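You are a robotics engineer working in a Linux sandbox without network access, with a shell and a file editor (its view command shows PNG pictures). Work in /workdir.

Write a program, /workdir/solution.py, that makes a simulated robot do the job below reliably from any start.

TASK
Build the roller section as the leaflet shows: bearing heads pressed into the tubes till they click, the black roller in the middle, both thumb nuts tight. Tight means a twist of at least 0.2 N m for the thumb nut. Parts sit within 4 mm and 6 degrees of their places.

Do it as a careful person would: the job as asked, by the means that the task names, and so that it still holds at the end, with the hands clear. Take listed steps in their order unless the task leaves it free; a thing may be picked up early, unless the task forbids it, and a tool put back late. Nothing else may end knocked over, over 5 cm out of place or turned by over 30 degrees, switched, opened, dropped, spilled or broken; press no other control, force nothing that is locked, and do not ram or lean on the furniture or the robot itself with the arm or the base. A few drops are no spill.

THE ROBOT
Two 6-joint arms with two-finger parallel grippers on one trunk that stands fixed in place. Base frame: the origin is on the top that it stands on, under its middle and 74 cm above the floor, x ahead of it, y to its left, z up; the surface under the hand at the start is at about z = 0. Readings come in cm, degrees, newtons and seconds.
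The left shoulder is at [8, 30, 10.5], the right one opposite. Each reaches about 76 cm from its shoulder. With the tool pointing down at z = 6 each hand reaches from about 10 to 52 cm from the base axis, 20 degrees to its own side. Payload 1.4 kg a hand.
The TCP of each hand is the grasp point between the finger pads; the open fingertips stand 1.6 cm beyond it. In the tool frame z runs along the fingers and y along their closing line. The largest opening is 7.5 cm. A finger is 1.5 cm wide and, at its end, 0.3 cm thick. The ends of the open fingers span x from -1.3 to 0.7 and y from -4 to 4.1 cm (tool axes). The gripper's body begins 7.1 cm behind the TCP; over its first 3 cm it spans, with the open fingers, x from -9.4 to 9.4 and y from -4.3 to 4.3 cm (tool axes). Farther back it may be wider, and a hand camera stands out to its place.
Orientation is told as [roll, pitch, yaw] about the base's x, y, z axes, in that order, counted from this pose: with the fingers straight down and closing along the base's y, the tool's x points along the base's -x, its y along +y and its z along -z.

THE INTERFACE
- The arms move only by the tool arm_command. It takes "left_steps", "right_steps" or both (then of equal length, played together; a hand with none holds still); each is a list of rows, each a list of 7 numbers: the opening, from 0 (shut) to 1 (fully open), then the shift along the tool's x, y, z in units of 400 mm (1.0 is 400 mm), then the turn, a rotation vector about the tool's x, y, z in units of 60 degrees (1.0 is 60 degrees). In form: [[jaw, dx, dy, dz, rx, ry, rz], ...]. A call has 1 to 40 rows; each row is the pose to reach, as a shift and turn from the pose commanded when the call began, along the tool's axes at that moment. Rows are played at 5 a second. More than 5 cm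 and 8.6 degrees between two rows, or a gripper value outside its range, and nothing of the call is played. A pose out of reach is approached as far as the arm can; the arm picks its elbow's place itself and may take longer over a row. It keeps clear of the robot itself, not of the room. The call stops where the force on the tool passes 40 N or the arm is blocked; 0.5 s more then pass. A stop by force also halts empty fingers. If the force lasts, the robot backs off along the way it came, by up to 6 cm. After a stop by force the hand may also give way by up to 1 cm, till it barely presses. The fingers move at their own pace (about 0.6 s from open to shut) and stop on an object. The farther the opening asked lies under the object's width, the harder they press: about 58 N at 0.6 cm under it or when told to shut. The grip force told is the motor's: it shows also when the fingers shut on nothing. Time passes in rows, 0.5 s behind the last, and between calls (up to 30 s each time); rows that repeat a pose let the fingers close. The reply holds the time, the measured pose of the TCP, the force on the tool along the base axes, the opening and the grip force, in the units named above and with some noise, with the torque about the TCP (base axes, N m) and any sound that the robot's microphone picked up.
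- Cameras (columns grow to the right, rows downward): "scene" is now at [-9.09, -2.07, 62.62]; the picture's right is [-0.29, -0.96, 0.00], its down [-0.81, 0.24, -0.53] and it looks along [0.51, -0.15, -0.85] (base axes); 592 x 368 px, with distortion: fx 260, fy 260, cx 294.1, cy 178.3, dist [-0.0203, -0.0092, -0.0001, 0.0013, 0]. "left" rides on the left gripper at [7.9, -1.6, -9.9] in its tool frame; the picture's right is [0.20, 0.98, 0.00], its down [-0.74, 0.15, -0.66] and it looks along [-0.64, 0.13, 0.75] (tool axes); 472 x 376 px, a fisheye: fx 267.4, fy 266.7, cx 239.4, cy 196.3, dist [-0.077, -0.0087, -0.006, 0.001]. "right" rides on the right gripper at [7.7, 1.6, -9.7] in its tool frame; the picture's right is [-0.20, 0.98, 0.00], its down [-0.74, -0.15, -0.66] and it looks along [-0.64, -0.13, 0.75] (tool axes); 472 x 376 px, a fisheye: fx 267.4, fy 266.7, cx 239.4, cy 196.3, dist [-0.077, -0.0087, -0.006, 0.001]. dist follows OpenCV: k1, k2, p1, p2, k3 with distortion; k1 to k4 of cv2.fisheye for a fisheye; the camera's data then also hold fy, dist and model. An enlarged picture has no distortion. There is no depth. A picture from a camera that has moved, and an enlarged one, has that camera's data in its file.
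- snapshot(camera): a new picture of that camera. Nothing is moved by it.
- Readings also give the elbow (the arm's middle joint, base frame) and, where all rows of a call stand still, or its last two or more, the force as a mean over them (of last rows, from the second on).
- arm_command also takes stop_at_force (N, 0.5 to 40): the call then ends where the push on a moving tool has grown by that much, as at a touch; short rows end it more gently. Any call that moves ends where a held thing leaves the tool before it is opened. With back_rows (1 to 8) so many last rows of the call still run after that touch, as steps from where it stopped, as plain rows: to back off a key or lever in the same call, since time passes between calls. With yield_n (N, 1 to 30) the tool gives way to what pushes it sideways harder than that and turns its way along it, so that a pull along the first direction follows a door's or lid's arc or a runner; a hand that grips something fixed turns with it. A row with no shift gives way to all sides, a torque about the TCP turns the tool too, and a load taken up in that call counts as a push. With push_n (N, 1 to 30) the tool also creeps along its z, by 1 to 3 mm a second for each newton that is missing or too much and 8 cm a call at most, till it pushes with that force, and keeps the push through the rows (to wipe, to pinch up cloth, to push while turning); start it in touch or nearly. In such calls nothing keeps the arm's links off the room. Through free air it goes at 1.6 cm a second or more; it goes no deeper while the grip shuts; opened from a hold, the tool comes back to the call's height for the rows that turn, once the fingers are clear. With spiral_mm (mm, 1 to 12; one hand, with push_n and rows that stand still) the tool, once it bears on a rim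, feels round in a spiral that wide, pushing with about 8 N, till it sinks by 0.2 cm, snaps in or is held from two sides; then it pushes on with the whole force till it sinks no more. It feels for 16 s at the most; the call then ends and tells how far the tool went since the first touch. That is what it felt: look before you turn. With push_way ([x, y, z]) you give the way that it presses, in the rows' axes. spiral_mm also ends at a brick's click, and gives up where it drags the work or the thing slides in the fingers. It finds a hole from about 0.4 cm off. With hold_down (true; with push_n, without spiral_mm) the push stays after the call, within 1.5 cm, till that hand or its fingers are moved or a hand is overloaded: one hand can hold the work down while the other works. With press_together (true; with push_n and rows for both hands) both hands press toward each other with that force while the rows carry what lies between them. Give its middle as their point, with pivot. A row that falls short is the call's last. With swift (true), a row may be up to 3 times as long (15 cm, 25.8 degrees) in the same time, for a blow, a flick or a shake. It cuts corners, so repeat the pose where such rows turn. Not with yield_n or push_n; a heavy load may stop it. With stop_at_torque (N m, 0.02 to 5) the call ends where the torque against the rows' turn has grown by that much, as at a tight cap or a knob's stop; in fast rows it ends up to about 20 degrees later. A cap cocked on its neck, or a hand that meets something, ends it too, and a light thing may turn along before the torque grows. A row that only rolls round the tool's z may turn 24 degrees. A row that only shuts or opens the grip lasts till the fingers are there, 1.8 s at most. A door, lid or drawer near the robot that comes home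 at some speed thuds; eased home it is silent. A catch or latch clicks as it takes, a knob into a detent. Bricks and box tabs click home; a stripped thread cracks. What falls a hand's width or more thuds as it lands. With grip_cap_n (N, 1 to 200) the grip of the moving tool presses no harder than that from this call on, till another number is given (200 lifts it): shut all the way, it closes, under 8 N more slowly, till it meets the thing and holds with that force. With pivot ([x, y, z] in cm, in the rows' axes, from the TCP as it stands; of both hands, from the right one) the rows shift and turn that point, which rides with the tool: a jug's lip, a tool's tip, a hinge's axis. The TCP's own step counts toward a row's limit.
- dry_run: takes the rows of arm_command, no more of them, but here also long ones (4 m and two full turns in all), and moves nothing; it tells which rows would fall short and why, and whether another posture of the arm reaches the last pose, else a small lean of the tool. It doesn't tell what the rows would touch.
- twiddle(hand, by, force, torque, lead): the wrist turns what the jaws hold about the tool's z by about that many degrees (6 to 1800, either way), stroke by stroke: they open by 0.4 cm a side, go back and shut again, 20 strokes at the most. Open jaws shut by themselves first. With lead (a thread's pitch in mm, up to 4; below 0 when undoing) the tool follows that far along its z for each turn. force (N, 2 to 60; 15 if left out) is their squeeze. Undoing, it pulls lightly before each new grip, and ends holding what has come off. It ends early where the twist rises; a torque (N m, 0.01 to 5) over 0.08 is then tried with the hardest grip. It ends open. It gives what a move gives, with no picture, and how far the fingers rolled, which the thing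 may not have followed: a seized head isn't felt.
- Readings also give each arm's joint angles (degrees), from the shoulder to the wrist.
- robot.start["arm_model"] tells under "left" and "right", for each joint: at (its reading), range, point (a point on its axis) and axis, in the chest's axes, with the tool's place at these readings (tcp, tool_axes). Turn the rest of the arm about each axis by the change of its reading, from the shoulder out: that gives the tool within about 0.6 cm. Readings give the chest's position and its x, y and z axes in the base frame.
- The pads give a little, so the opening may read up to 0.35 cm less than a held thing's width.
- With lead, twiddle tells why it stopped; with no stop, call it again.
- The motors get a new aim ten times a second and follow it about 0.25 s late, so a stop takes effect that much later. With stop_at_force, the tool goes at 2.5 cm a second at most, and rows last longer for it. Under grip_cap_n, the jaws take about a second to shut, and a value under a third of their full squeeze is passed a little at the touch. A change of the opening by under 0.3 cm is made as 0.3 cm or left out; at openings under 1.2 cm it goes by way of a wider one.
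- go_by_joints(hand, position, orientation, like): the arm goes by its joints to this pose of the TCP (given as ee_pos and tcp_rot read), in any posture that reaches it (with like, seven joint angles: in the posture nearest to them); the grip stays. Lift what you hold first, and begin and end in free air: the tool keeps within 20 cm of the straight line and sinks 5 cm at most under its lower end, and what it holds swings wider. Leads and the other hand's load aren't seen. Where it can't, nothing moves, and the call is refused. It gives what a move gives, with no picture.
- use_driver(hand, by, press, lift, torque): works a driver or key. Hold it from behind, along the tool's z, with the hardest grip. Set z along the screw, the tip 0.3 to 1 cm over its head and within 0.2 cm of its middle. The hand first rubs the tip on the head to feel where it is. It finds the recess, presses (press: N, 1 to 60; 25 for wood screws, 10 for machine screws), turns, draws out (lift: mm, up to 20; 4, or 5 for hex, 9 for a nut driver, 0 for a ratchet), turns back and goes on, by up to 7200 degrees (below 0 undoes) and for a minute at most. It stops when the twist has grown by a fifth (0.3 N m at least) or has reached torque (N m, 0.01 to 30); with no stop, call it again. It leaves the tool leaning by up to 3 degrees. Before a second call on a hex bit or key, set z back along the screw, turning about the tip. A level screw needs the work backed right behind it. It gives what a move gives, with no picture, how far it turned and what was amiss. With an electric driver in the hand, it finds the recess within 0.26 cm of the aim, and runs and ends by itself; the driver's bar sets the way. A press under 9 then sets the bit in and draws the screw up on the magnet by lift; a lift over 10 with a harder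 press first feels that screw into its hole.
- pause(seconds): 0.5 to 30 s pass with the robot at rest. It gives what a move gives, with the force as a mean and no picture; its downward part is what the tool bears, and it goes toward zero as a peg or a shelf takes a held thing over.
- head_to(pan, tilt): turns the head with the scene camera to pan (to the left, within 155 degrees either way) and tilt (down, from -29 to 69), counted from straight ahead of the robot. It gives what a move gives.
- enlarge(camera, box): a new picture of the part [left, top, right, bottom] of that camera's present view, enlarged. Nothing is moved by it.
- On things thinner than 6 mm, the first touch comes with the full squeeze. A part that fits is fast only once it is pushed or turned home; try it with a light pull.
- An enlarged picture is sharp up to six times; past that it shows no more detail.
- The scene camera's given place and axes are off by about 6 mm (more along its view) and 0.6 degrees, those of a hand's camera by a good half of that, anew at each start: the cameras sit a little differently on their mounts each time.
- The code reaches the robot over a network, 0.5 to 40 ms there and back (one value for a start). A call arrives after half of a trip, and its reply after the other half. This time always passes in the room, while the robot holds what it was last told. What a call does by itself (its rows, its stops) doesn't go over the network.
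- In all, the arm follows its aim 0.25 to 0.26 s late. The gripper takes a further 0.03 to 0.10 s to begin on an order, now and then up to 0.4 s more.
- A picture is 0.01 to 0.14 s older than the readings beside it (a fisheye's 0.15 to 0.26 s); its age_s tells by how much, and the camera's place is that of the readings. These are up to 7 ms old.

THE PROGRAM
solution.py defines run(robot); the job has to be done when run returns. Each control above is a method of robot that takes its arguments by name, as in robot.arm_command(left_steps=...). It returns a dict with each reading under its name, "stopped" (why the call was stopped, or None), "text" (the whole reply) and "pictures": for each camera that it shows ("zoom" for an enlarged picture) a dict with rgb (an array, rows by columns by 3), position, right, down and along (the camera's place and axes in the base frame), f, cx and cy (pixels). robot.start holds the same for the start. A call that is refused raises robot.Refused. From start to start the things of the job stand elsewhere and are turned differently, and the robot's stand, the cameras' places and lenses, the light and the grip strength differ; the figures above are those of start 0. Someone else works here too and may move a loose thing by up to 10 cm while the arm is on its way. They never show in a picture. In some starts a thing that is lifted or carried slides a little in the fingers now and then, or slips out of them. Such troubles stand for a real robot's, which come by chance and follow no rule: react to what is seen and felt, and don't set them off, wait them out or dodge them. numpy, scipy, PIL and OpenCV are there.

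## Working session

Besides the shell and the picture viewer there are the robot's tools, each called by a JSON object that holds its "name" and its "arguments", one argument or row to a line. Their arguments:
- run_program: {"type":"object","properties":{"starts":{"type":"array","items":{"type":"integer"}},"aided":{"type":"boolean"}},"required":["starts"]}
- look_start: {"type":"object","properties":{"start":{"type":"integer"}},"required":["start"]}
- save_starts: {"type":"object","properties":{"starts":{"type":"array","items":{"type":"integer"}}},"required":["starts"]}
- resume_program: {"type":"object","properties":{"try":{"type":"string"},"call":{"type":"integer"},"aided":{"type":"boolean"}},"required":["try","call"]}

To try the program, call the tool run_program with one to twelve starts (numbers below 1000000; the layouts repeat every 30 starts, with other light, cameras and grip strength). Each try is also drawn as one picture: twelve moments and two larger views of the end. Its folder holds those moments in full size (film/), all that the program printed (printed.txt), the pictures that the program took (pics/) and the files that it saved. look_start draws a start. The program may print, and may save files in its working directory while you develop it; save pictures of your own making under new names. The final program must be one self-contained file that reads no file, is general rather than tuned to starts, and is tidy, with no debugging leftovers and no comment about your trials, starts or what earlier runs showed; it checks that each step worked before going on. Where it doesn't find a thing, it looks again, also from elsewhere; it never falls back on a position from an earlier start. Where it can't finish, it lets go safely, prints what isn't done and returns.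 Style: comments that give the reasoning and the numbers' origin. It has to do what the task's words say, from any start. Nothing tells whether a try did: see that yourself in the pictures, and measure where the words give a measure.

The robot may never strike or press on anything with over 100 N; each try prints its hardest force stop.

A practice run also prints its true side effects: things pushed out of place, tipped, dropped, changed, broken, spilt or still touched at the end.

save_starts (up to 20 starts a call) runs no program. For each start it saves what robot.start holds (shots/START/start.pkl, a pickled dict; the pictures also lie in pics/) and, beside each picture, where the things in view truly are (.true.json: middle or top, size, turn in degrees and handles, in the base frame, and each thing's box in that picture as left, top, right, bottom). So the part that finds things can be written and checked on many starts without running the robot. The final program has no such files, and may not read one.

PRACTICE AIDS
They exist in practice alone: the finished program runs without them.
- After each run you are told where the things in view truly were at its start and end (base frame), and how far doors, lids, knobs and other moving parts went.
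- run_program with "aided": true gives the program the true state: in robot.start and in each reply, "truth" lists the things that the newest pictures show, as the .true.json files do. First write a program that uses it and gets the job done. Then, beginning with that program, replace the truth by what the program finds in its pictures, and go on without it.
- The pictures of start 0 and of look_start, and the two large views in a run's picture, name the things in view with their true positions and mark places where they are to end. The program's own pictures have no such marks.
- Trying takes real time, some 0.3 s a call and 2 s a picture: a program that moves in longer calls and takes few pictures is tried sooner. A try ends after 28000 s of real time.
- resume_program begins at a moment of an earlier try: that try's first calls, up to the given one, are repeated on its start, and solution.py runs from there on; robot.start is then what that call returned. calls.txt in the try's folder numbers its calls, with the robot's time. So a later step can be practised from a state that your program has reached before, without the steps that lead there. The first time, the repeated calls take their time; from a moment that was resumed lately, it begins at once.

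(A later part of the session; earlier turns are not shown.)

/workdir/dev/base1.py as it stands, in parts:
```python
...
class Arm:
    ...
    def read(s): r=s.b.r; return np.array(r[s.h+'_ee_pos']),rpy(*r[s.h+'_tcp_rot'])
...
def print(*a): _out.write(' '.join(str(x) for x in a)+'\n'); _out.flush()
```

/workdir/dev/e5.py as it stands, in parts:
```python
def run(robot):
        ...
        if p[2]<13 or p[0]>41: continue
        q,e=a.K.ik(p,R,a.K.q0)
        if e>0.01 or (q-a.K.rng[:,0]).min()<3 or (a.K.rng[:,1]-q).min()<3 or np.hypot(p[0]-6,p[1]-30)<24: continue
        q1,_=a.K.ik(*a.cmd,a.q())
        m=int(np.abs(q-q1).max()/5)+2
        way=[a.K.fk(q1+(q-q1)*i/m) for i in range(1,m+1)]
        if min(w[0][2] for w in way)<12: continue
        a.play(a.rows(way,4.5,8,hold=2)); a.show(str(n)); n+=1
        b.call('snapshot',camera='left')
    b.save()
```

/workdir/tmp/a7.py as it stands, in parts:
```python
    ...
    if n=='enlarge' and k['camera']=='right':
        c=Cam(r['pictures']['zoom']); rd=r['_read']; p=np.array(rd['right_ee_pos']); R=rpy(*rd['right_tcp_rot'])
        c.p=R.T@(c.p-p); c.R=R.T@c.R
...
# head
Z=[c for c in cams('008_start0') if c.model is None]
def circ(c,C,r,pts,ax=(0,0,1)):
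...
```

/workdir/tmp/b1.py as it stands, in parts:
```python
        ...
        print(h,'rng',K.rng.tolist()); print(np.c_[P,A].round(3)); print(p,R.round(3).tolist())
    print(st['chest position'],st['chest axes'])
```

View /workdir/tmp/m.png

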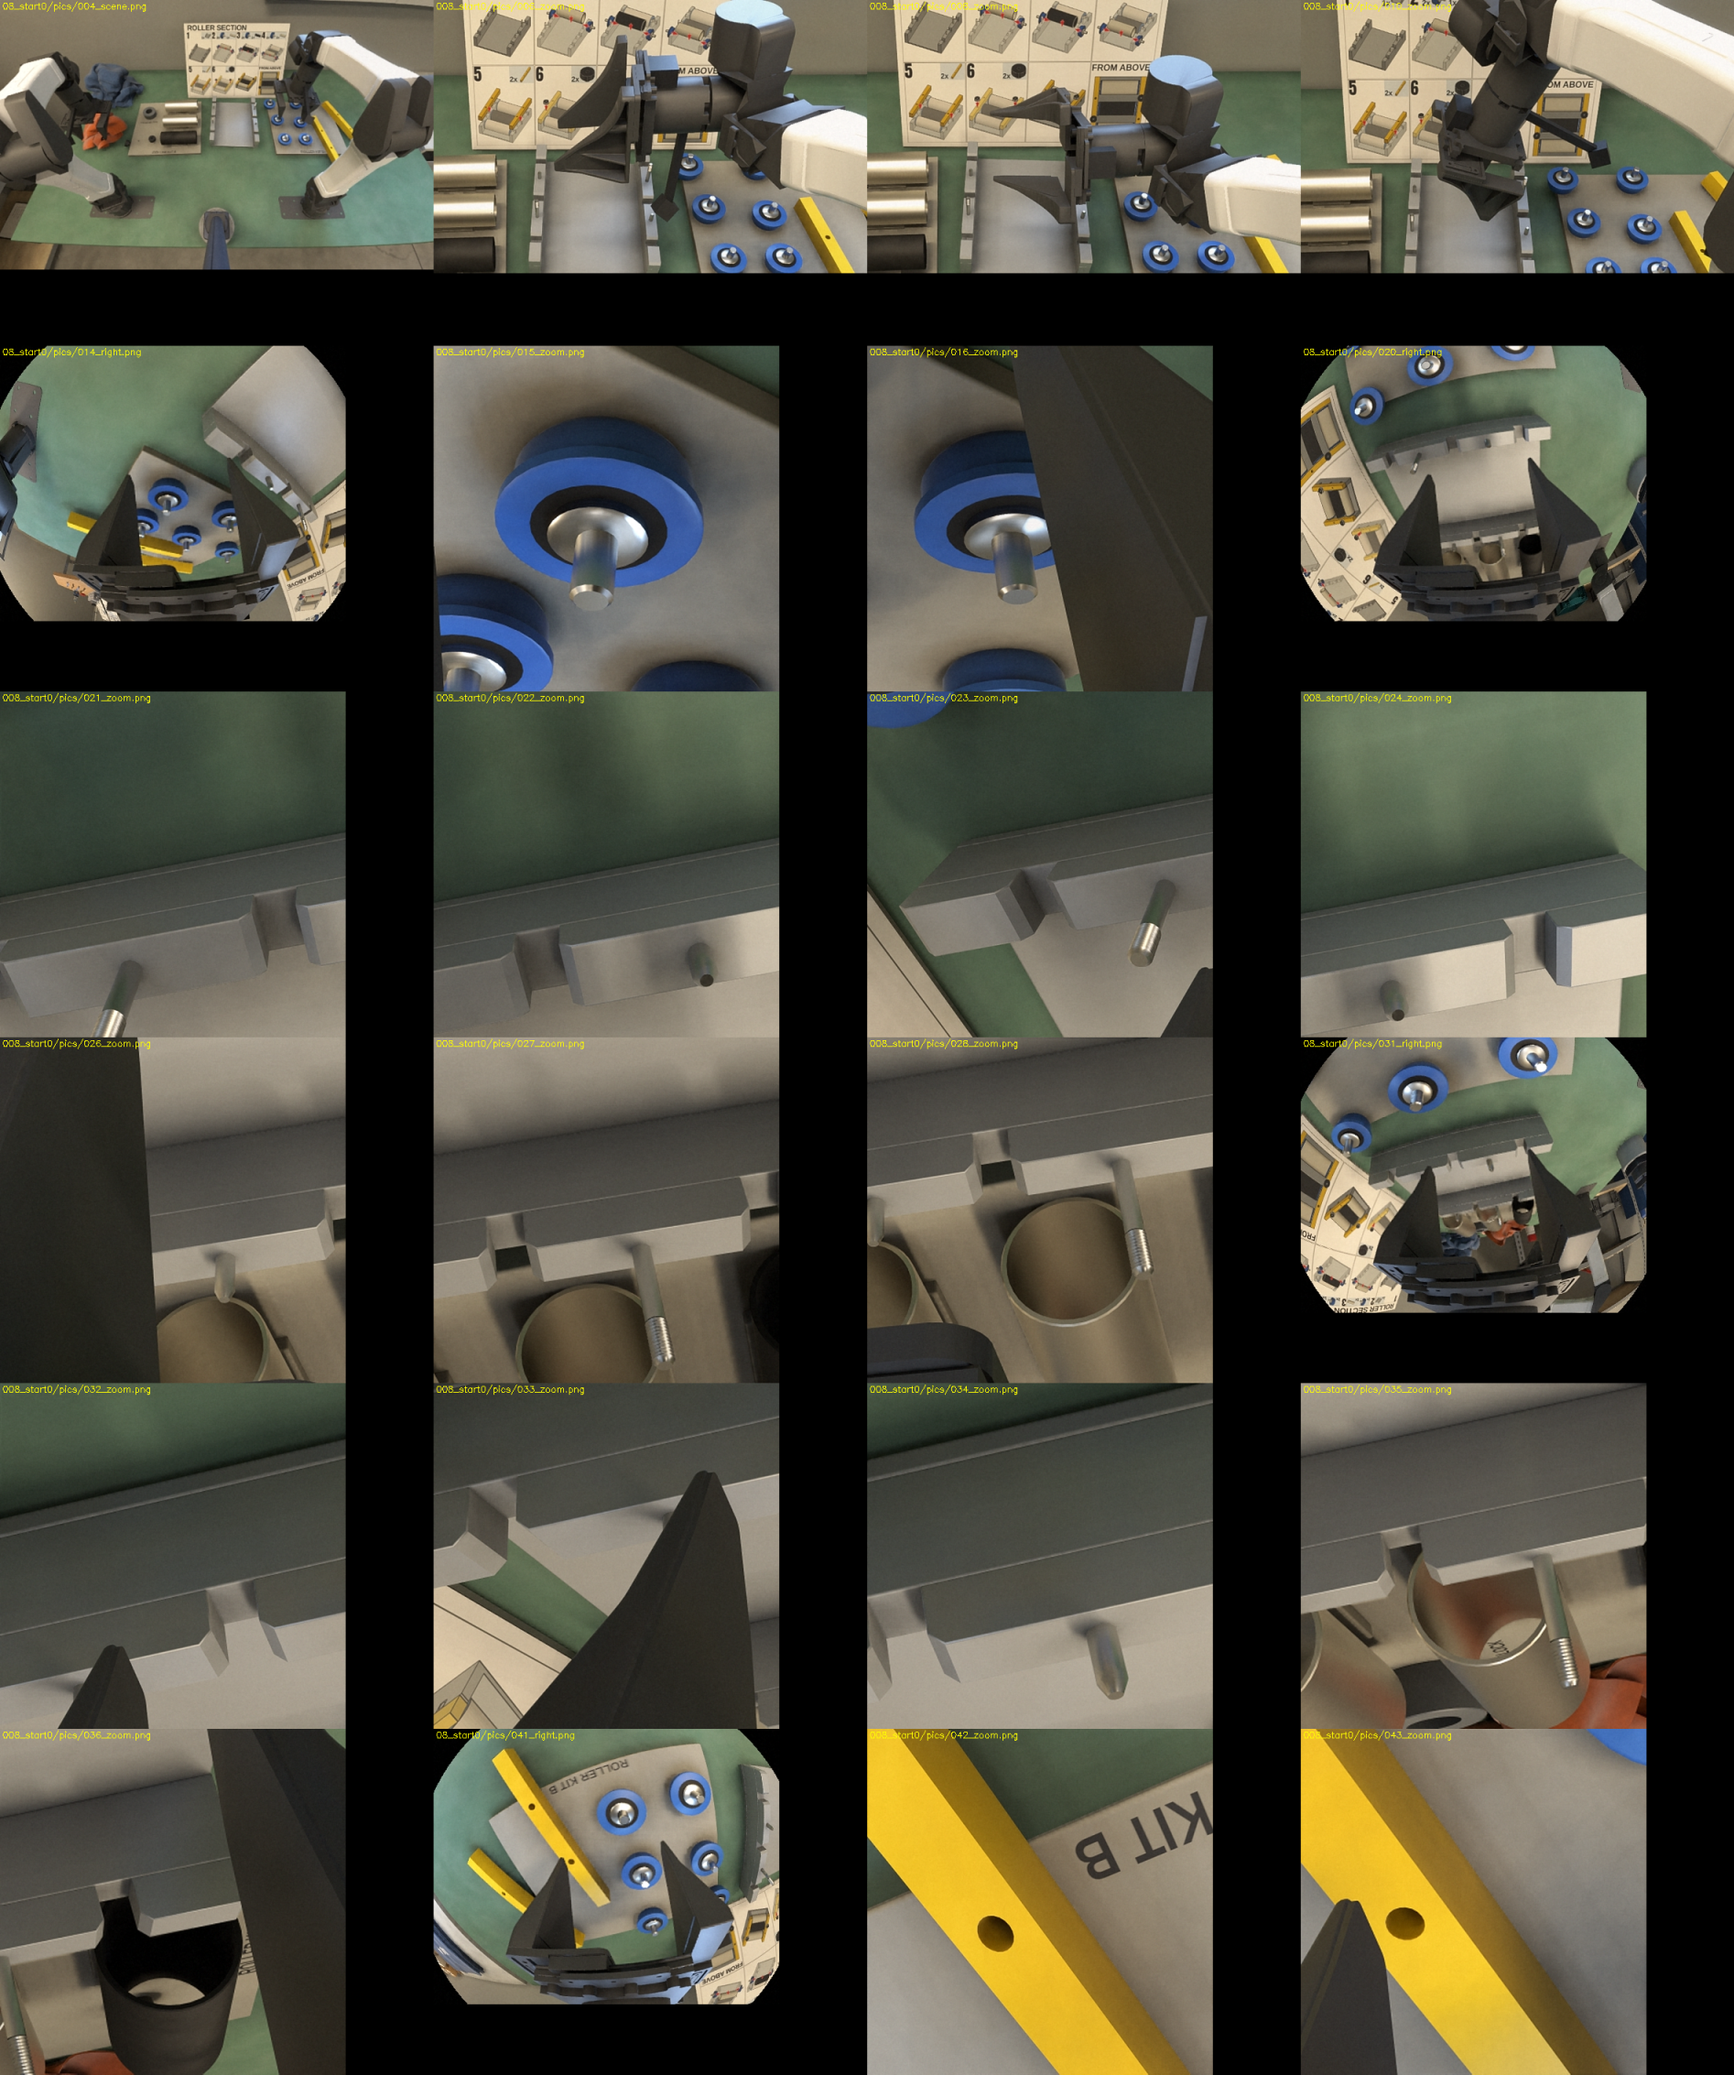

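```bash
mkdir -p /workdir/src && cd /workdir/src && cat > p0_head.py <<'E'
"""Build the roller section with two arms.

Lengths are in cm, angles in radians, forces in N. A pose is a 4 x 4 matrix in the base frame.
"""
import cv2
import numpy as np
from scipy.optimize import least_squares
from scipy.spatial.transform import Rotation

DEG = np.pi / 180
X, Y, Z = np.eye(3)
RANDOM = np.random.default_rng(0)


class Setback(Exception):
    """A step did not go as planned; it is tried anew from what is seen then."""


E
cat > p1_geo.py <<'E'
# ---------------------------------------------------------------- poses

def pose(place=(0, 0, 0), turn=(0, 0, 0)):
    """Poses from places and rotation vectors; both may be arrays of them."""
    place, turn = np.broadcast_arrays(np.asarray(place, float), np.asarray(turn, float))
    out = np.zeros(place.shape[:-1] + (4, 4))
    out[..., :3, :3] = Rotation.from_rotvec(turn.reshape(-1, 3).copy()).as_matrix().reshape(turn.shape + (3,))
    out[..., :3, 3] = place
    out[..., 3, 3] = 1
    return out


def spin(axis, angles):
    return pose(turn=np.multiply.outer(angles, axis))


def inverse(T):
    return np.linalg.inv(T)


def carry(T, points):
    """Points (n x 3) given in the frame T, in the outer frame; T may be an array of poses."""
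    return points @ np.swapaxes(T[..., :3, :3], -1, -2) + T[..., None, :3, 3]


def rotvec(R):
    return Rotation.from_matrix(R.reshape(-1, 3, 3)).as_rotvec().reshape(R.shape[:-2] + (3,))


def nudged(T, step):
    """T shifted by step[:3] and turned about its own origin by step[3:], in the outer axes."""
    out = pose(turn=step[..., 3:]) @ T
    out[..., :3, 3] = T[..., :3, 3] + step[..., :3]
    return out


def gap(T, base):
    """The step that nudges base to T."""
    turn = rotvec(T[..., :3, :3] @ np.swapaxes(base[..., :3, :3], -1, -2))
    return np.concatenate([T[..., :3, 3] - base[..., :3, 3], turn], -1)


def shifted(T, by):
    return pose(by) @ T


def norm(v):
    return np.sqrt(np.einsum('...i,...i', v, v))


def unit(v):
    return v / (norm(v)[..., None] + 1e-12)


def angle(a, b):
    return np.arccos(np.clip(np.sum(unit(a) * unit(b), -1), -1, 1))


def pointed(T, direction):
    """T turned the shortest way so that its z axis lies along direction."""
    axis = np.cross(T[:3, 2], direction) + 1e-9 * T[:3, 0]
    return nudged(T, np.r_[0, 0, 0, unit(axis) * angle(T[:3, 2], direction)])


def spread(shift, degrees, axes=None):
    """Covariance of a pose from its standard deviations, along the axes of the pose `axes` if given."""
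    cov = np.diag(np.r_[np.broadcast_to(shift, 3), np.broadcast_to(degrees, 3) * DEG] ** 2)
    both = np.kron(np.eye(2), np.eye(3) if axes is None else axes[:3, :3])
    return both @ cov @ both.T


def slopes(function, at, step=1e-4):
    """Jacobian by differences; the derivatives run along the last axis."""
    base = function(at)
    return np.stack([(function(at + step * e) - base) / step for e in np.eye(len(at))], -1)


E
cat > p2_shapes.py <<'E'
# ---------------------------------------------------------------- shapes

def box(xs, ys, zs, tint=None):
    low, high = np.array([xs, ys, zs], float).T
    return (low + high) / 2, (high - low) / 2, False, tint


def rod(radius, zs, tint=None, at=(0, 0)):
    return np.r_[at, np.mean(zs)], np.array([radius, radius, (zs[1] - zs[0]) / 2]), True, tint


def circle(count):
    turns = (np.arange(count) + .5) * 2 * np.pi / count
    return np.c_[np.cos(turns), np.sin(turns), np.zeros(count)]


def between(a, b, pitch):
    """Points about `pitch` apart on a line, leaving out its ends."""
    a, b = np.asarray(a, float), np.asarray(b, float)
    count = max(1, int(round(norm(b - a) / pitch)))
    return a + np.outer((np.arange(count) + .5) / count, b - a)


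def box_lines(centre, half):
    return [(centre + half * (a * p + b * q - r), centre + half * (a * p + b * q + r))
            for p, q, r in ((X, Y, Z), (Y, Z, X), (Z, X, Y)) for a in (-1, 1) for b in (-1, 1)]


class Shape:
    """Boxes and upright rods, with the edges that show in a picture: lines, rings and the rods' outlines.

    A ring is (radius, z) about the shape's z axis. Edges are sampled `pitch` apart.
    """

    def __init__(self, solids, rings=(), lines=(), pitch=.5):
        self.solids, self.rings, self.lines, self.pitch = list(solids), list(rings), list(lines), pitch
        self.centres, self.halves, self.round = (np.array([s[i] for s in solids]) for i in range(3))
        points, ways = [np.zeros((0, 3))], [np.zeros((0, 3))]
        for radius, z in rings:
            out = circle(int(2 * np.pi * radius / pitch) + 4)
            points.append(radius * out + z * Z)
            ways.append(np.cross(Z, out))
        for a, b in lines:
            points.append(between(a, b, pitch))
            ways.append(np.tile(unit(np.subtract(b, a)), (len(points[-1]), 1)))
        self.points, self.ways = np.vstack(points), np.vstack(ways)
        patches = [self._surface(*solid[:3]) for solid in solids]
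        self.skin = np.vstack(patches)
        self.tints = np.repeat([solid[3] for solid in solids], [len(p) for p in patches])
        self.low, self.high = (self.centres - self.halves).min(0), (self.centres + self.halves).max(0)
        self.middle, self.size = (self.low + self.high) / 2, norm(self.high - self.low)

    def _surface(self, centre, half, is_round):
        pitch = 2 * self.pitch
        if is_round:
            out = half[0] * circle(int(2 * np.pi * half[0] / pitch) + 3)
            rims = [out + z for z in between(-half * Z, half * Z, pitch)]
            return centre + np.vstack(rims + [.85 * out + side * half * Z for side in (-1, 1)])
        faces = [side * half * r + a + between(-half * q, half * q, pitch)
                 for p, q, r in ((X, Y, Z), (Y, Z, X), (Z, X, Y)) for side in (-1, 1)
                 for a in between(-half * p, half * p, pitch)]
        return centre + np.vstack(faces)

    def distance(self, points):
        """Signed distance of points, given in the shape's frame."""
        best = np.inf
        for centre, half, is_round, _ in self.solids:
            d = np.abs(points - centre)
            if is_round:
                d = np.stack([np.hypot(d[..., 0], d[..., 1]), d[..., 2]], -1) - half[1:]
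            else:
                d = d - half
            best = np.minimum(best, norm(np.maximum(d, 0)) + np.minimum(d.max(-1), 0))
        return best

    def hides(self, eye, points, shrink=.02):
        """Whether the shape stands between the eye and each point."""
        start, half = eye - self.centres, np.maximum(self.halves - shrink, .01)
        way = (points - eye)[:, None] + 1e-9
        ends = (np.stack([-half, half])[:, None] - start) / way
        enter, leave = ends.min(0).max(-1), ends.max(0).min(-1)
        a, b = (way[..., :2] ** 2).sum(-1), (way[..., :2] * start[:, :2]).sum(-1)
        root = np.sqrt(np.maximum(b * b - a * ((start[:, :2] ** 2).sum(-1) - half[:, 0] ** 2), 0))
        enter = np.where(self.round, np.maximum(enter, (-b - root) / a), enter)
        leave = np.where(self.round, np.minimum(leave, (-b + root) / a), leave)
        return (np.maximum(enter, 0) < np.minimum(leave, 1)).any(1)

    def outline(self, eye):
        """Points and directions of the edges that the shape itself does not hide from the eye."""
        points, ways = [self.points], [self.ways]
        for centre, half in zip(self.centres[self.round], self.halves[self.round]):
            toward = (eye - centre) * (X + Y)
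            if norm(toward) > 1.5 * half[0]:
                near = half[0] / norm(toward)
                for side in (-1, 1):
                    foot = centre + half[0] * (near * unit(toward)
                                               + side * np.sqrt(1 - near ** 2) * np.cross(Z, unit(toward)))
                    points.append(between(foot - half * Z, foot + half * Z, self.pitch))
                    ways.append(np.tile(Z, (len(points[-1]), 1)))
        points, ways = np.vstack(points), np.vstack(ways)
        keep = ~self.hides(eye, points) & (np.abs(np.sum(ways * unit(points - eye), 1)) < .95)
        return points[keep], ways[keep]


# The kit's measures, taken from enlarged pictures of its parts.
# Frame: x runs along its walls; it is the same when turned by half a turn.
WALL_TOP, WALL_IN, WALL_OUT, FRAME_END, PLATE = 5.0, 7.4, 9.0, 11.25, .5
NOTCH_PITCH, NOTCH_HALF, NOTCH_FLOOR, NOTCH_BEVEL = 7.5, .55, 3.7, .3
STUD, STUD_TOP, PIN_TOP = np.array([3.75, -8.2, 0]), 8.7, 6.25


def frame_shape():
    profile = [(-FRAME_END, 0), (-FRAME_END, WALL_TOP)]
    for middle in NOTCH_PITCH * np.arange(-1, 2):
        flank = [(NOTCH_HALF + NOTCH_BEVEL, WALL_TOP), (NOTCH_HALF, WALL_TOP - NOTCH_BEVEL), (NOTCH_HALF, NOTCH_FLOOR)]
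        profile += [(middle - x, z) for x, z in flank] + [(middle + x, z) for x, z in flank[::-1]]
    profile += [(FRAME_END, WALL_TOP), (FRAME_END, 0)]
    length = (-FRAME_END, FRAME_END)
    solids, lines = [box(length, (-WALL_OUT, WALL_OUT), (0, PLATE), 'plain')], []
    for side in (-1, 1):
        across = sorted((side * WALL_IN, side * WALL_OUT))
        solids.append(box(length, across, (0, NOTCH_FLOOR), 'plain'))
        for middle in NOTCH_PITCH * np.arange(-1.5, 2):
            ends = middle + np.array([-1, 1]) * (NOTCH_PITCH / 2 - NOTCH_HALF)
            solids.append(box(np.clip(ends, *length), across, (NOTCH_FLOOR, WALL_TOP - NOTCH_BEVEL)))
            ends -= np.array([-1, 1]) * NOTCH_BEVEL
            solids.append(box(np.clip(ends, *length), across, (WALL_TOP - NOTCH_BEVEL, WALL_TOP), 'plain'))
        solids.append(rod(.3, (WALL_TOP, STUD_TOP), at=side * STUD[:2]))
        solids.append(rod(.28, (WALL_TOP, PIN_TOP), at=side * STUD[:2] * (-1, 1)))
        for y in across:
            lines += [((a[0], y, a[1]), (b[0], y, b[1])) for a, b in zip(profile, profile[1:])]
        lines += [((x, across[0], z), (x, across[1], z)) for x, z in profile[1:-1]]
        lines += [((-FRAME_END, side * y, z), (FRAME_END, side * y, z)) for y, z in ((WALL_OUT, 0), (WALL_IN, PLATE))]
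        lines += [((side * FRAME_END, -y, z), (side * FRAME_END, y, z)) for y, z in ((WALL_OUT, 0), (WALL_IN, PLATE))]
    return Shape(solids, lines=lines, pitch=.8)


FRAME = frame_shape()
# Head: z runs from the plug to the axle, from the face of the flange that meets the tube.
PLUG, FLANGE, HUB_TOP, AXLE_TOP, AXLE_RADIUS = 1.25, .35, .85, 2.6, .5
HEAD = Shape([rod(2.5, (0, FLANGE), 'blue'), rod(2.25, (-PLUG, 0), 'blue'), rod(1.2, (FLANGE, FLANGE + .3)),
              rod(AXLE_RADIUS, (HUB_TOP, AXLE_TOP - .1))],
             rings=[(2.5, 0), (2.5, FLANGE), (2.25, -PLUG), (1.62, FLANGE), (1.2, FLANGE + .3), (.4, AXLE_TOP)], pitch=.35)
TUBE_RADIUS, TUBE_END = 2.5, 6.5


def tube_shape(tint):
    return Shape([rod(TUBE_RADIUS, (-TUBE_END, TUBE_END), tint)],
                 rings=[(r, z) for r in (TUBE_RADIUS, 2.3) for z in (-TUBE_END, TUBE_END)])


STEEL_TUBE, BLACK_TUBE = tube_shape('plain'), tube_shape('dark')
# Guide: z runs along it, x along its two holes.
GUIDE_HALF = np.array([1.2, .9, 11.25])
GUIDE = Shape([box(*np.outer(GUIDE_HALF, (-1, 1)), 'yellow')], lines=box_lines(np.zeros(3), GUIDE_HALF) + [
    (centre + .35 * a[[2, 0, 1]], centre + .35 * b[[2, 0, 1]])
    for centre in (x * X + z * Z for x in (-1.2, 1.2) for z in (-3.75, 3.75))
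    for a, b in zip(circle(10), np.roll(circle(10), 1, 0))])
# Nut: z runs from its collar to its knurled head, from the collar's face.
NUT_RADIUS, NUT_COLLAR, NUT_TOP = 1.35, .7, 1.8
NUT = Shape([rod(NUT_RADIUS, (NUT_COLLAR, NUT_TOP), 'dark'), rod(.8, (0, NUT_COLLAR), 'dark')],
            rings=[(NUT_RADIUS, NUT_COLLAR), (NUT_RADIUS, NUT_TOP), (.8, 0), (.3, 0), (.3, NUT_TOP)], pitch=.25)
BOARD_TOP = 1.2
BOARD = Shape([box((-13, 13), (-13.5, 13.5), (0, BOARD_TOP), 'plain')],
              lines=box_lines(BOARD_TOP / 2 * Z, np.array([13, 13.5, BOARD_TOP / 2])), pitch=1.5)
BLOCK = Shape([rod(2.5, (0, 2.4), 'plain')], rings=[(2.5, 0), (2.5, 2.4), (1.3, 2.4)])


E
cat > p3_vision.py <<'E'
# ---------------------------------------------------------------- pictures

def camera_pose(picture):
    T = pose(picture['position'])
    T[:3, :3] = Rotation.from_matrix(np.array([picture[k] for k in ('right', 'down', 'along')]).T).as_matrix()
    return T


class Lens:
    """Maps points in a camera's frame to pixels."""

    def __init__(self, picture):
        self.focal = np.array([picture['f'], picture.get('fy', picture['f'])])
        self.centre = np.array([picture['cx'], picture['cy']])
        self.dist = picture.get('dist')
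        self.fisheye = picture.get('model') == 'fisheye'
        self.size = np.array(picture['rgb'].shape[1::-1])

    def pixels(self, points):
        flat = points[..., :2] / np.maximum(points[..., 2:], .1)
        radius = norm(flat)[..., None] + 1e-9
        if self.fisheye:
            off = np.arctan(radius)
            flat = flat * off * np.polyval([*self.dist[::-1], 1], off * off) / radius
        elif self.dist is not None:
            flat = flat * np.polyval([self.dist[1], self.dist[0], 1], np.minimum(radius, 2) ** 2)
        return flat * self.focal + self.centre

    def covers(self, pixels, rim=4):
        inside = ((pixels > rim) & (pixels < self.size - 1 - rim)).all(-1)
        # The fisheye's picture ends in a circle of about 255 px.
        return inside & (norm(pixels - self.centre) < 245) if self.fisheye else inside


class View:
    """A picture with the true pose of its camera, prepared for matching edges and colours."""
    BINS = 8

    def __init__(self, picture, T, balls=np.zeros((0, 4))):
        self.lens, self.T, self.balls, self.rgb = Lens(picture), T, balls, picture['rgb']
        red, green, blue = cv2.split(cv2.GaussianBlur(self.rgb.astype(np.float32), (0, 0), 1.2) + 8)
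        grey = (red + green + blue) / 3
        # Ratios, so that neither the light's strength nor a shadow matters much.
        self.colours = {'blue': (blue > 1.45 * red) & (blue > 1.12 * green),
                        'yellow': (red > 1.7 * blue) & (green > 1.5 * blue) & (green > .62 * red),
                        'dark': grey < .62 * np.median(grey)}
        self.colours['plain'] = (green < 1.07 * np.maximum(red, blue)) & ~self.colours['blue'] & ~self.colours['yellow']
        # Colour counts extra: grey metal and the green top can be equally bright.
        planes = cv2.GaussianBlur(self.rgb.astype(np.float32), (0, 0), .8)
        planes += .6 * (planes - planes.mean(2, keepdims=True))
        self.dx, self.dy = (cv2.Sobel(planes, cv2.CV_32F, i, 1 - i) / 8 for i in (1, 0))
        xx, yy, xy = (np.einsum('ijk,ijk->ij', a, b) for a, b in ((self.dx,) * 2, (self.dy,) * 2, (self.dx, self.dy)))
        strength = np.sqrt((xx + yy + np.hypot(xx - yy, 2 * xy)) / 2)
        self.faint = 2.2 * max(np.percentile(strength, 35), .6)
        facing = np.arctan2(2 * xy, xx - yy) / 2
        edges = cv2.Canny(*((20 * strength * f(facing)).astype(np.int16) for f in (np.cos, np.sin)),
                          20 * self.faint, 32 * self.faint, L2gradient=True) > 0
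        bins = facing * self.BINS / np.pi
        self.to_edge = np.stack([cv2.distanceTransform(
            np.uint8(~edges | (np.abs((bins - k + self.BINS / 2) % self.BINS - self.BINS / 2) > .9)), cv2.DIST_L2, 3)
            for k in range(self.BINS)])

    def project(self, T, points):
        return self.lens.pixels(carry(inverse(self.T) @ T, points))

    def scale(self, T):
        """Pixels per cm at T."""
        return self.lens.focal[0] / norm(T[:3, 3] - self.T[:3, 3])

    def shows(self, T, points, others):
        """Which points are in the picture and hidden neither by the arms nor by other things."""
        eye, world = self.T[:3, 3], carry(T, points)
        keep = self.lens.covers(self.project(T, points))
        reach, centres = norm(world - eye), self.balls[:, :3] - eye
        along = unit(world - eye) @ centres.T
        keep &= ~((norm(centres) ** 2 - along ** 2 < self.balls[:, 3] ** 2) & (along > 0) & (along < reach[:, None])).any(1)
        for other in others:
            local = carry(inverse(other.T), np.vstack([eye, world]))
            keep &= ~other.shape.hides(local[0], local[1:], shrink=.1)
        return keep

    def edges(self, shape, T, others=()):
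        """The edge points of a shape at T that should show, and their normals in the picture."""
        points, ways = shape.outline((inverse(T) @ self.T)[:3, 3])
        keep = self.shows(T, points, others)
        along = unit(self.project(T, points[keep] + .01 * ways[keep]) - self.project(T, points[keep]))
        return points[keep], along[:, ::-1] * (1, -1)

    def patches(self, shape, T, others=()):
        """The points on the coloured faces of a shape at T that should show, and their colours."""
        eye = (inverse(T) @ self.T)[:3, 3]
        pick = np.flatnonzero(shape.tints.astype(bool))
        pick = pick[::1 + len(pick) // 200]
        pick = pick[~shape.hides(eye, shape.skin[pick] + .05 * unit(eye - shape.skin[pick]), shrink=0)]
        pick = pick[self.shows(T, shape.skin[pick], others)]
        return shape.skin[pick], shape.tints[pick]

    def sample(self, maps, pixels, *first):
        u, v = (np.clip(np.rint(pixels[..., i]).astype(int), 0, self.lens.size[i] - 1) for i in (0, 1))
        return maps[(*first, v, u)]

    def bins(self, normals):
        return np.rint(np.arctan2(normals[:, 1], normals[:, 0]) * self.BINS / np.pi).astype(int) % self.BINS

    def colour_share(self, T, points, tints):
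        pixels = self.project(T, points)
        return sum(self.sample(self.colours[tint], pixels[..., tints == tint, :]).sum(-1)
                   for tint in set(tints)) / max(len(tints), 1)

    def offsets(self, pixels, normals, reach):
        """How far along its normal each point lies from the nearest edge of its direction; 99 with none in reach."""
        steps = np.arange(-np.ceil(reach) - 1, np.ceil(reach) + 2)
        where = (pixels[:, None] + steps[:, None] * normals[:, None]).astype(np.float32)
        dx, dy = (cv2.remap(d, where, None, cv2.INTER_CUBIC) for d in (self.dx, self.dy))
        nx, ny = normals.T[:, :, None, None]
        across, along = norm(dx * nx + dy * ny), norm(dy * nx - dx * ny)
        before, here, after = across[:, :-2], across[:, 1:-1], across[:, 2:]
        peak = (here >= before) & (here > after) & (here > self.faint) & (along[:, 1:-1] < .6 * here)
        peak &= here > .25 * across.max(1, keepdims=True)
        found = np.where(peak, steps[1:-1] + .5 * (after - before) / np.maximum(2 * here - before - after, 1e-6), 99)
        return found[np.arange(len(found)), np.abs(found).argmin(1)]


class Sight:
    """A shape's pose as fitted to a picture, with its covariance and the share of edges and colours that agree."""

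    def __init__(self, T, cov, edges=0., colour=0., count=0):
        self.T, self.cov, self.edges, self.colour, self.count = T, cov, edges, colour, count
        self.score = edges + .5 * colour


def sensitivity(view, T, points, normals):
    """Pixels that each edge point moves along its normal for a step of the pose."""
    moved = view.project(nudged(T, np.vstack([np.zeros(6), 1e-4 * np.eye(6)])), points)
    return np.einsum('kni,ni->nk', moved[1:] - moved[0], normals) / 1e-4


def anneal(view, shape, guess, cov, others):
    """Search the poses that cov allows for the one whose edges and colours match best, from coarse to fine."""
    root = np.linalg.cholesky(cov)
    blur = max(view.scale(guess) * shape.size / 40, 1.5)
    crowd, best = None, guess
    while True:
        points, normals = view.edges(shape, best, others)
        if len(points) < 8:
            return best
        pick = RANDOM.permutation(len(points))[:90]
        points, normals = points[pick], normals[pick]
        patch, tints = (a[::3] for a in view.patches(shape, best, others))
        # Steps are drawn so that each moves the edges by about the present blur.
        effect = sensitivity(view, best, points, normals) @ root / blur
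        stiffness = np.eye(6) + effect.T @ effect / len(points)
        if crowd is None:
            crowd = RANDOM.normal(size=(int(np.clip(60 * np.sqrt(np.linalg.det(stiffness)), 200, 12000)), 6))
            crowd[0] = 0
        else:
            steps = RANDOM.normal(size=(400, 6)) @ np.linalg.cholesky(np.linalg.inv(stiffness)).T
            crowd = np.vstack([crowd, crowd[RANDOM.integers(len(crowd), size=400)] + .6 * steps])
        poses = nudged(guess, crowd @ root.T)
        near = view.sample(view.to_edge, view.project(poses, points), view.bins(normals))
        merit = (1 / (1 + (near / blur) ** 2)).mean(1) + .4 * view.colour_share(poses, patch, tints)
        order = np.argsort(.002 * norm(crowd) ** 2 - merit)
        crowd, best = crowd[order[:25]], poses[order[0]]
        if blur < 1.2:
            return best
        blur *= .78


def fit(view, shape, guess, cov, others=(), search=True):
    """The most likely pose of a shape in a view, given a guess with its covariance."""
    T = anneal(view, shape, guess, cov, others) if search else guess
    prior = np.linalg.inv(cov)
    # Edges are found to about 0.4 px, and the shapes are true to about 0.015 cm.
    noise = np.hypot(.4, .015 * view.scale(T))
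    for width in noise * np.array([4, 3, 2.5, 2, 2, 2]):
        points, normals = view.edges(shape, T, others)
        if len(points) < 8:
            return Sight(guess, cov)
        miss = view.offsets(view.project(T, points), normals, 2 * width)
        effect = sensitivity(view, T, points, normals)
        # Neighbouring points err together, so all of them count as 30 at the most.
        weight = np.maximum(1 - (miss / (2 * width)) ** 2, 0) ** 2 * min(1, 30 / len(points)) / noise ** 2
        known = prior + effect.T @ (weight[:, None] * effect)
        T = nudged(T, np.linalg.solve(known, effect.T @ (weight * miss) - prior @ gap(T, guess)))
    return Sight(T, np.linalg.inv(known), np.mean(1 / (1 + (miss / (2 * noise)) ** 4)),
                 view.colour_share(T, *view.patches(shape, T, others)), len(points))


E
cd /workdir; cat > tmp/v.py <<'E'
import sys,pickle,json,time,glob
for f in ('p0_head','p1_geo','p2_shapes','p3_vision'): exec(open(f'/workdir/src/{f}.py').read())
np.set_printoptions(precision=2,suppress=True,linewidth=200)
def overlay(view,items,crop=True,k=None,others=(),size=470,label=''):
    im=view.rgb[...,::-1].copy()
    pts=[]
    for shape,T in items:
        p,n=view.edges(shape,T,[o for o in others if o.T is not T])
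        if len(p)==0: continue
        uv=view.project(T,p); noise=np.hypot(.4,.015*view.scale(T)); m=view.offsets(uv,n,4*noise); pts.append((uv,n,abs(m)<2*noise))
    lo=np.zeros(2,int); hi=view.lens.size
    if crop and pts:
        a=np.vstack([p[0] for p in pts]); c=(a.min(0)+a.max(0))/2; h=(a.max(0)-a.min(0)).max()*.56+4
        lo=np.maximum(c-h,0).astype(int); hi=np.minimum(c+h,hi).astype(int)
    im=im[lo[1]:hi[1],lo[0]:hi[0]]
    k=k or size/max(im.shape[:2])
    im=cv2.resize(im,None,fx=k,fy=k,interpolation=cv2.INTER_CUBIC)
    for uv,n,ok in pts:
        for p,o in zip(uv,ok):
            q=((p-lo+.5)*k-.5)*16
            cv2.circle(im,(int(q[0]),int(q[1])),12,(0,255,0) if o else (0,0,255),-1,cv2.LINE_AA,4)
    cv2.putText(im,label,(3,12),0,.42,(255,0,255),1)
    return im
def sheet(ims,out='/workdir/tmp/m.png',cols=4):
    h=max(i.shape[0] for i in ims); w=max(i.shape[1] for i in ims); cols=min(cols,len(ims))
    M=np.zeros(((len(ims)+cols-1)//cols*h,cols*w,3),np.uint8)
    for k,i in enumerate(ims): M[k//cols*h:k//cols*h+i.shape[0],k%cols*w:k%cols*w+i.shape[1]]=i
    cv2.imwrite(out,M)
def log(run): return pickle.load(open(glob.glob(f'/workdir/runs/{run}*/log.pkl')[0],'rb'))
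def pics(run,cam=None): return [(k,list(r['pictures'].values())[0],r) for n,k,r in log(run) if n in('snapshot','enlarge') and cam in (None,k['camera'])]
E
cat > tmp/b2.py <<'E'
exec(open('/workdir/tmp/v.py').read())
ims=[]
F=pose((39.2,-6.9,0),(0,0,-2*DEG))
P=pics('009_start0','scene')
for i,(k,p,r) in enumerate(P): print(i,k,p['f'],p['cx'],p['cy'])
k,p,r=P[3]; v=View(p,camera_pose(p)); t=time.time()
s=fit(v,FRAME,F,spread(1.,.8)); print(time.time()-t,gap(s.T,F),s.edges,s.colour,s.count,np.sqrt(np.diag(s.cov))*[10,10,10,57,57,57],v.faint)
ims.append(overlay(v,[(FRAME,s.T)],size=900))
k,p,r=pics('007_start0','right')[20]; v=View(p,camera_pose(p)); t=time.time()
s=fit(v,FRAME,F,spread(1.5,4)); print(time.time()-t,gap(s.T,F),s.edges,s.colour,s.count,np.sqrt(np.diag(s.cov))*[10,10,10,57,57,57],v.faint)
ims.append(overlay(v,[(FRAME,s.T)],size=900))
sheet(ims)
E
python tmp/b2.py
```

```text
0 {'camera': 'scene'} 260.0 294.1 178.3
1 {'camera': 'scene', 'box': [105, 128, 255, 223]} 1003.2 742.9 197.4
2 {'camera': 'scene', 'box': [180, 128, 330, 223]} 1014.0 449.9 197.4
3 {'camera': 'scene', 'box': [257, 128, 407, 223]} 1017.9 146.9 197.5
4 {'camera': 'scene', 'box': [333, 128, 483, 223]} 1008.3 -150.2 197.4
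5 {'camera': 'scene', 'box': [397, 128, 547, 223]} 981.7 -389.5 197.3
0.09040045738220215 [ 0.11 -0.44 -0.22 -0.01 -0.01 -0.01] 0.6939877256168147 1.0 364 [0.51 0.17 0.62 0.16 0.15 0.07] 3.3448572
0.0833735466003418 [ 2.96 -0.51  1.4   0.05 -0.08 -0.03] 0.8043802539046561 1.0 138 [1.12 0.2  1.35 0.29 0.37 0.12] 4.0900598
```

View /workdir/tmp/m.png

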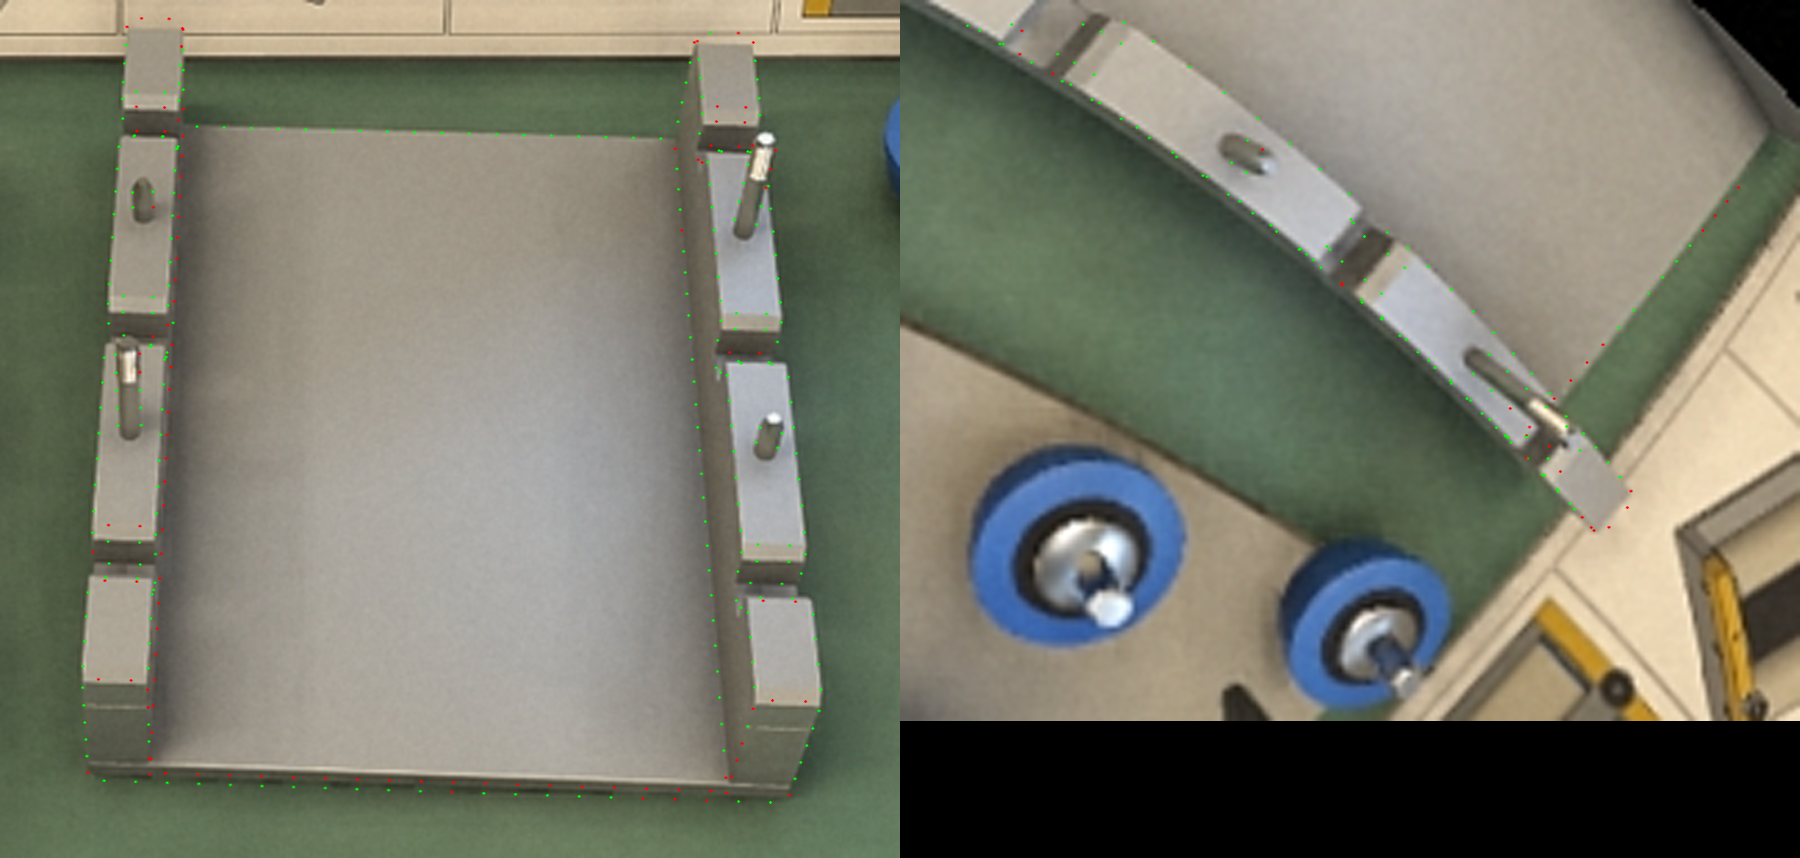

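```bash
cd /workdir; cat > tmp/b3.py <<'E'
exec(open('/workdir/tmp/v.py').read())
FP={0:(39.2,-6.9,-2),5:(38.2,-6.0,6),11:(34.4,-5.6,2)}
out=[]
for run,s in (('007_start0',0),('007_start5',5),('007_start11',11),('009_start0',0),('009_start5',5),('008_start0',0)):
    F=pose((*FP[s][:2],0),(0,0,FP[s][2]*DEG)); last=None
    for i,(k,p,r) in enumerate(pics(run)):
        if k['camera']=='scene' and ('box' not in k or run[2]=='8'): continue
        T=camera_pose(p)
        v=View(p,T)
        if k['camera']!='scene' and 'box' in k:
            if last is None: continue
            sg=fit(v,FRAME,last,spread(.15,.3))
            if sg.count>25: out.append((run,i,p,sg.T,last)); 
            continue
        n=len(v.edges(FRAME,F)[0]); last=None
        if n<200: continue
        D=spread(1.,.8) if k['camera']=='scene' else spread(1.5,3.5)
        sg=max((fit(v,FRAME,F,D) for _ in range(3)),key=lambda s:s.score)
        print(run,i,k['camera'],n,round(sg.edges,2),end=' | ')
        if sg.edges>.55 and sg.count>180: out.append((run,i,p,sg.T,None)); last=sg.T
pickle.dump(out,open('tmp/fv.pkl','wb')); print(len(out))
E
python tmp/b3.py
```

```text
007_start0 3 right 370 0.54 | 007_start0 4 right 335 0.48 | 007_start0 5 right 349 0.29 | 007_start0 8 right 275 0.73 | 007_start0 9 right 342 0.36 | 007_start0 10 right 201 0.74 | 007_start0 11 right 346 0.46 | 007_start0 12 right 341 0.49 | 007_start0 16 right 375 0.36 | 007_start0 19 right 239 0.68 | 007_start0 20 right 260 0.52 | 007_start0 23 right 277 0.51 | 007_start0 24 right 351 0.41 | 007_start0 26 right 338 0.35 | 007_start0 27 right 356 0.39 | 007_start0 29 right 231 0.5 | 007_start0 31 right 264 0.5 | 007_start0 32 right 330 0.5 | 007_start0 33 right 322 0.41 | 007_start0 34 right 315 0.55 | 007_start0 35 right 322 0.58 |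 007_start5 3 right 362 0.54 | 007_start5 4 right 329 0.47 | 007_start5 5 right 358 0.3 | 007_start5 8 right 264 0.7 | 007_start5 9 right 352 0.37 | 007_start5 11 right 342 0.51 | 007_start5 12 right 360 0.49 | 007_start5 16 right 368 0.41 | 007_start5 19 right 230 0.73 | 007_start5 20 right 246 0.57 | 007_start5 23 right 262 0.48 | 007_start5 24 right 369 0.42 | 007_start5 26 right 374 0.27 | 007_start5 27 right 370 0.49 | 007_start5 29 right 219 0.53 | 007_start5 31 right 244 0.49 | 007_start5 32 right 334 0.5 | 007_start5 33 right 346 0.37 | 007_start5 34 right 356 0.48 | 007_start5 35 right 291 0.62 | 007_start11 3 right 353 0.53 | 007_start11 4 right 330 0.47 | 007_start11 5 right 352 0.35 | 007_start11 8 right 219 0.75 | 007_start11 9 right 335 0.39 | 007_start11 11 right 342 0.51 | 007_start11 12 right 335 0.5 | 007_start11 16 right 363 0.42 | 007_start11 20 right 203 0.55 | 007_start11 23 right 236 0.49 | 007_start11 24 right 338 0.44 | 007_start11 26 right 340 0.39 | 007_start11 27 right 342 0.49 | 007_start11 31 right 218 0.53 | 007_start11 32 right 330 0.48 | 007_start11 33 right 322 0.38 | 007_start11 34 right 314 0.5 | 007_start11 35 right 236 0.65 | 009_start0 3 scene 364 0.7 | 009_start0 30 left 374 0.55 | 009_start0 31 left 362 0.49 | 009_start0 32 left 359 0.51 | 009_start0 33 left 205 0.61 | 009_start0 34 left 247 0.71 | 009_start0 35 left 371 0.5 | 009_start0 36 left 335 0.47 | 009_start0 37 left 342 0.58 | 009_start0 38 left 327 0.55 | 009_start0 39 left 338 0.54 | 009_start0 40 left 335 0.43 | 009_start0 41 left 351 0.61 | 009_start0 42 left 346 0.55 | 009_start0 43 left 365 0.48 | 009_start0 44 left 349 0.45 | 009_start0 45 left 344 0.62 | 009_start0 46 left 355 0.45 | 009_start0 47 left 377 0.58 | 009_start0 48 left 358 0.53 | 009_start0 49 left 342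 0.61 | 009_start0 50 left 270 0.6 | 009_start0 51 left 371 0.41 | 009_start0 52 left 263 0.61 | 009_start0 53 left 368 0.46 | 009_start5 3 scene 365 0.72 | 009_start5 30 left 378 0.64 | 009_start5 31 left 372 0.55 | 009_start5 32 left 343 0.59 | 009_start5 34 left 244 0.63 | 009_start5 35 left 375 0.62 | 009_start5 36 left 333 0.48 | 009_start5 37 left 346 0.62 | 009_start5 38 left 331 0.62 | 009_start5 39 left 344 0.57 | 009_start5 40 left 340 0.44 | 009_start5 41 left 350 0.52 | 009_start5 42 left 341 0.61 | 009_start5 43 left 371 0.54 | 009_start5 44 left 352 0.48 | 009_start5 45 left 340 0.65 | 009_start5 46 left 361 0.52 | 009_start5 47 left 373 0.62 | 009_start5 48 left 326 0.59 | 009_start5 49 left 341 0.62 | 009_start5 50 left 243 0.66 | 009_start5 51 left 379 0.44 | 009_start5 52 left 285 0.58 | 009_start5 53 left 371 0.54 | 008_start0 7 right 344 0.5 | 008_start0 15 right 331 0.44 | 37
```

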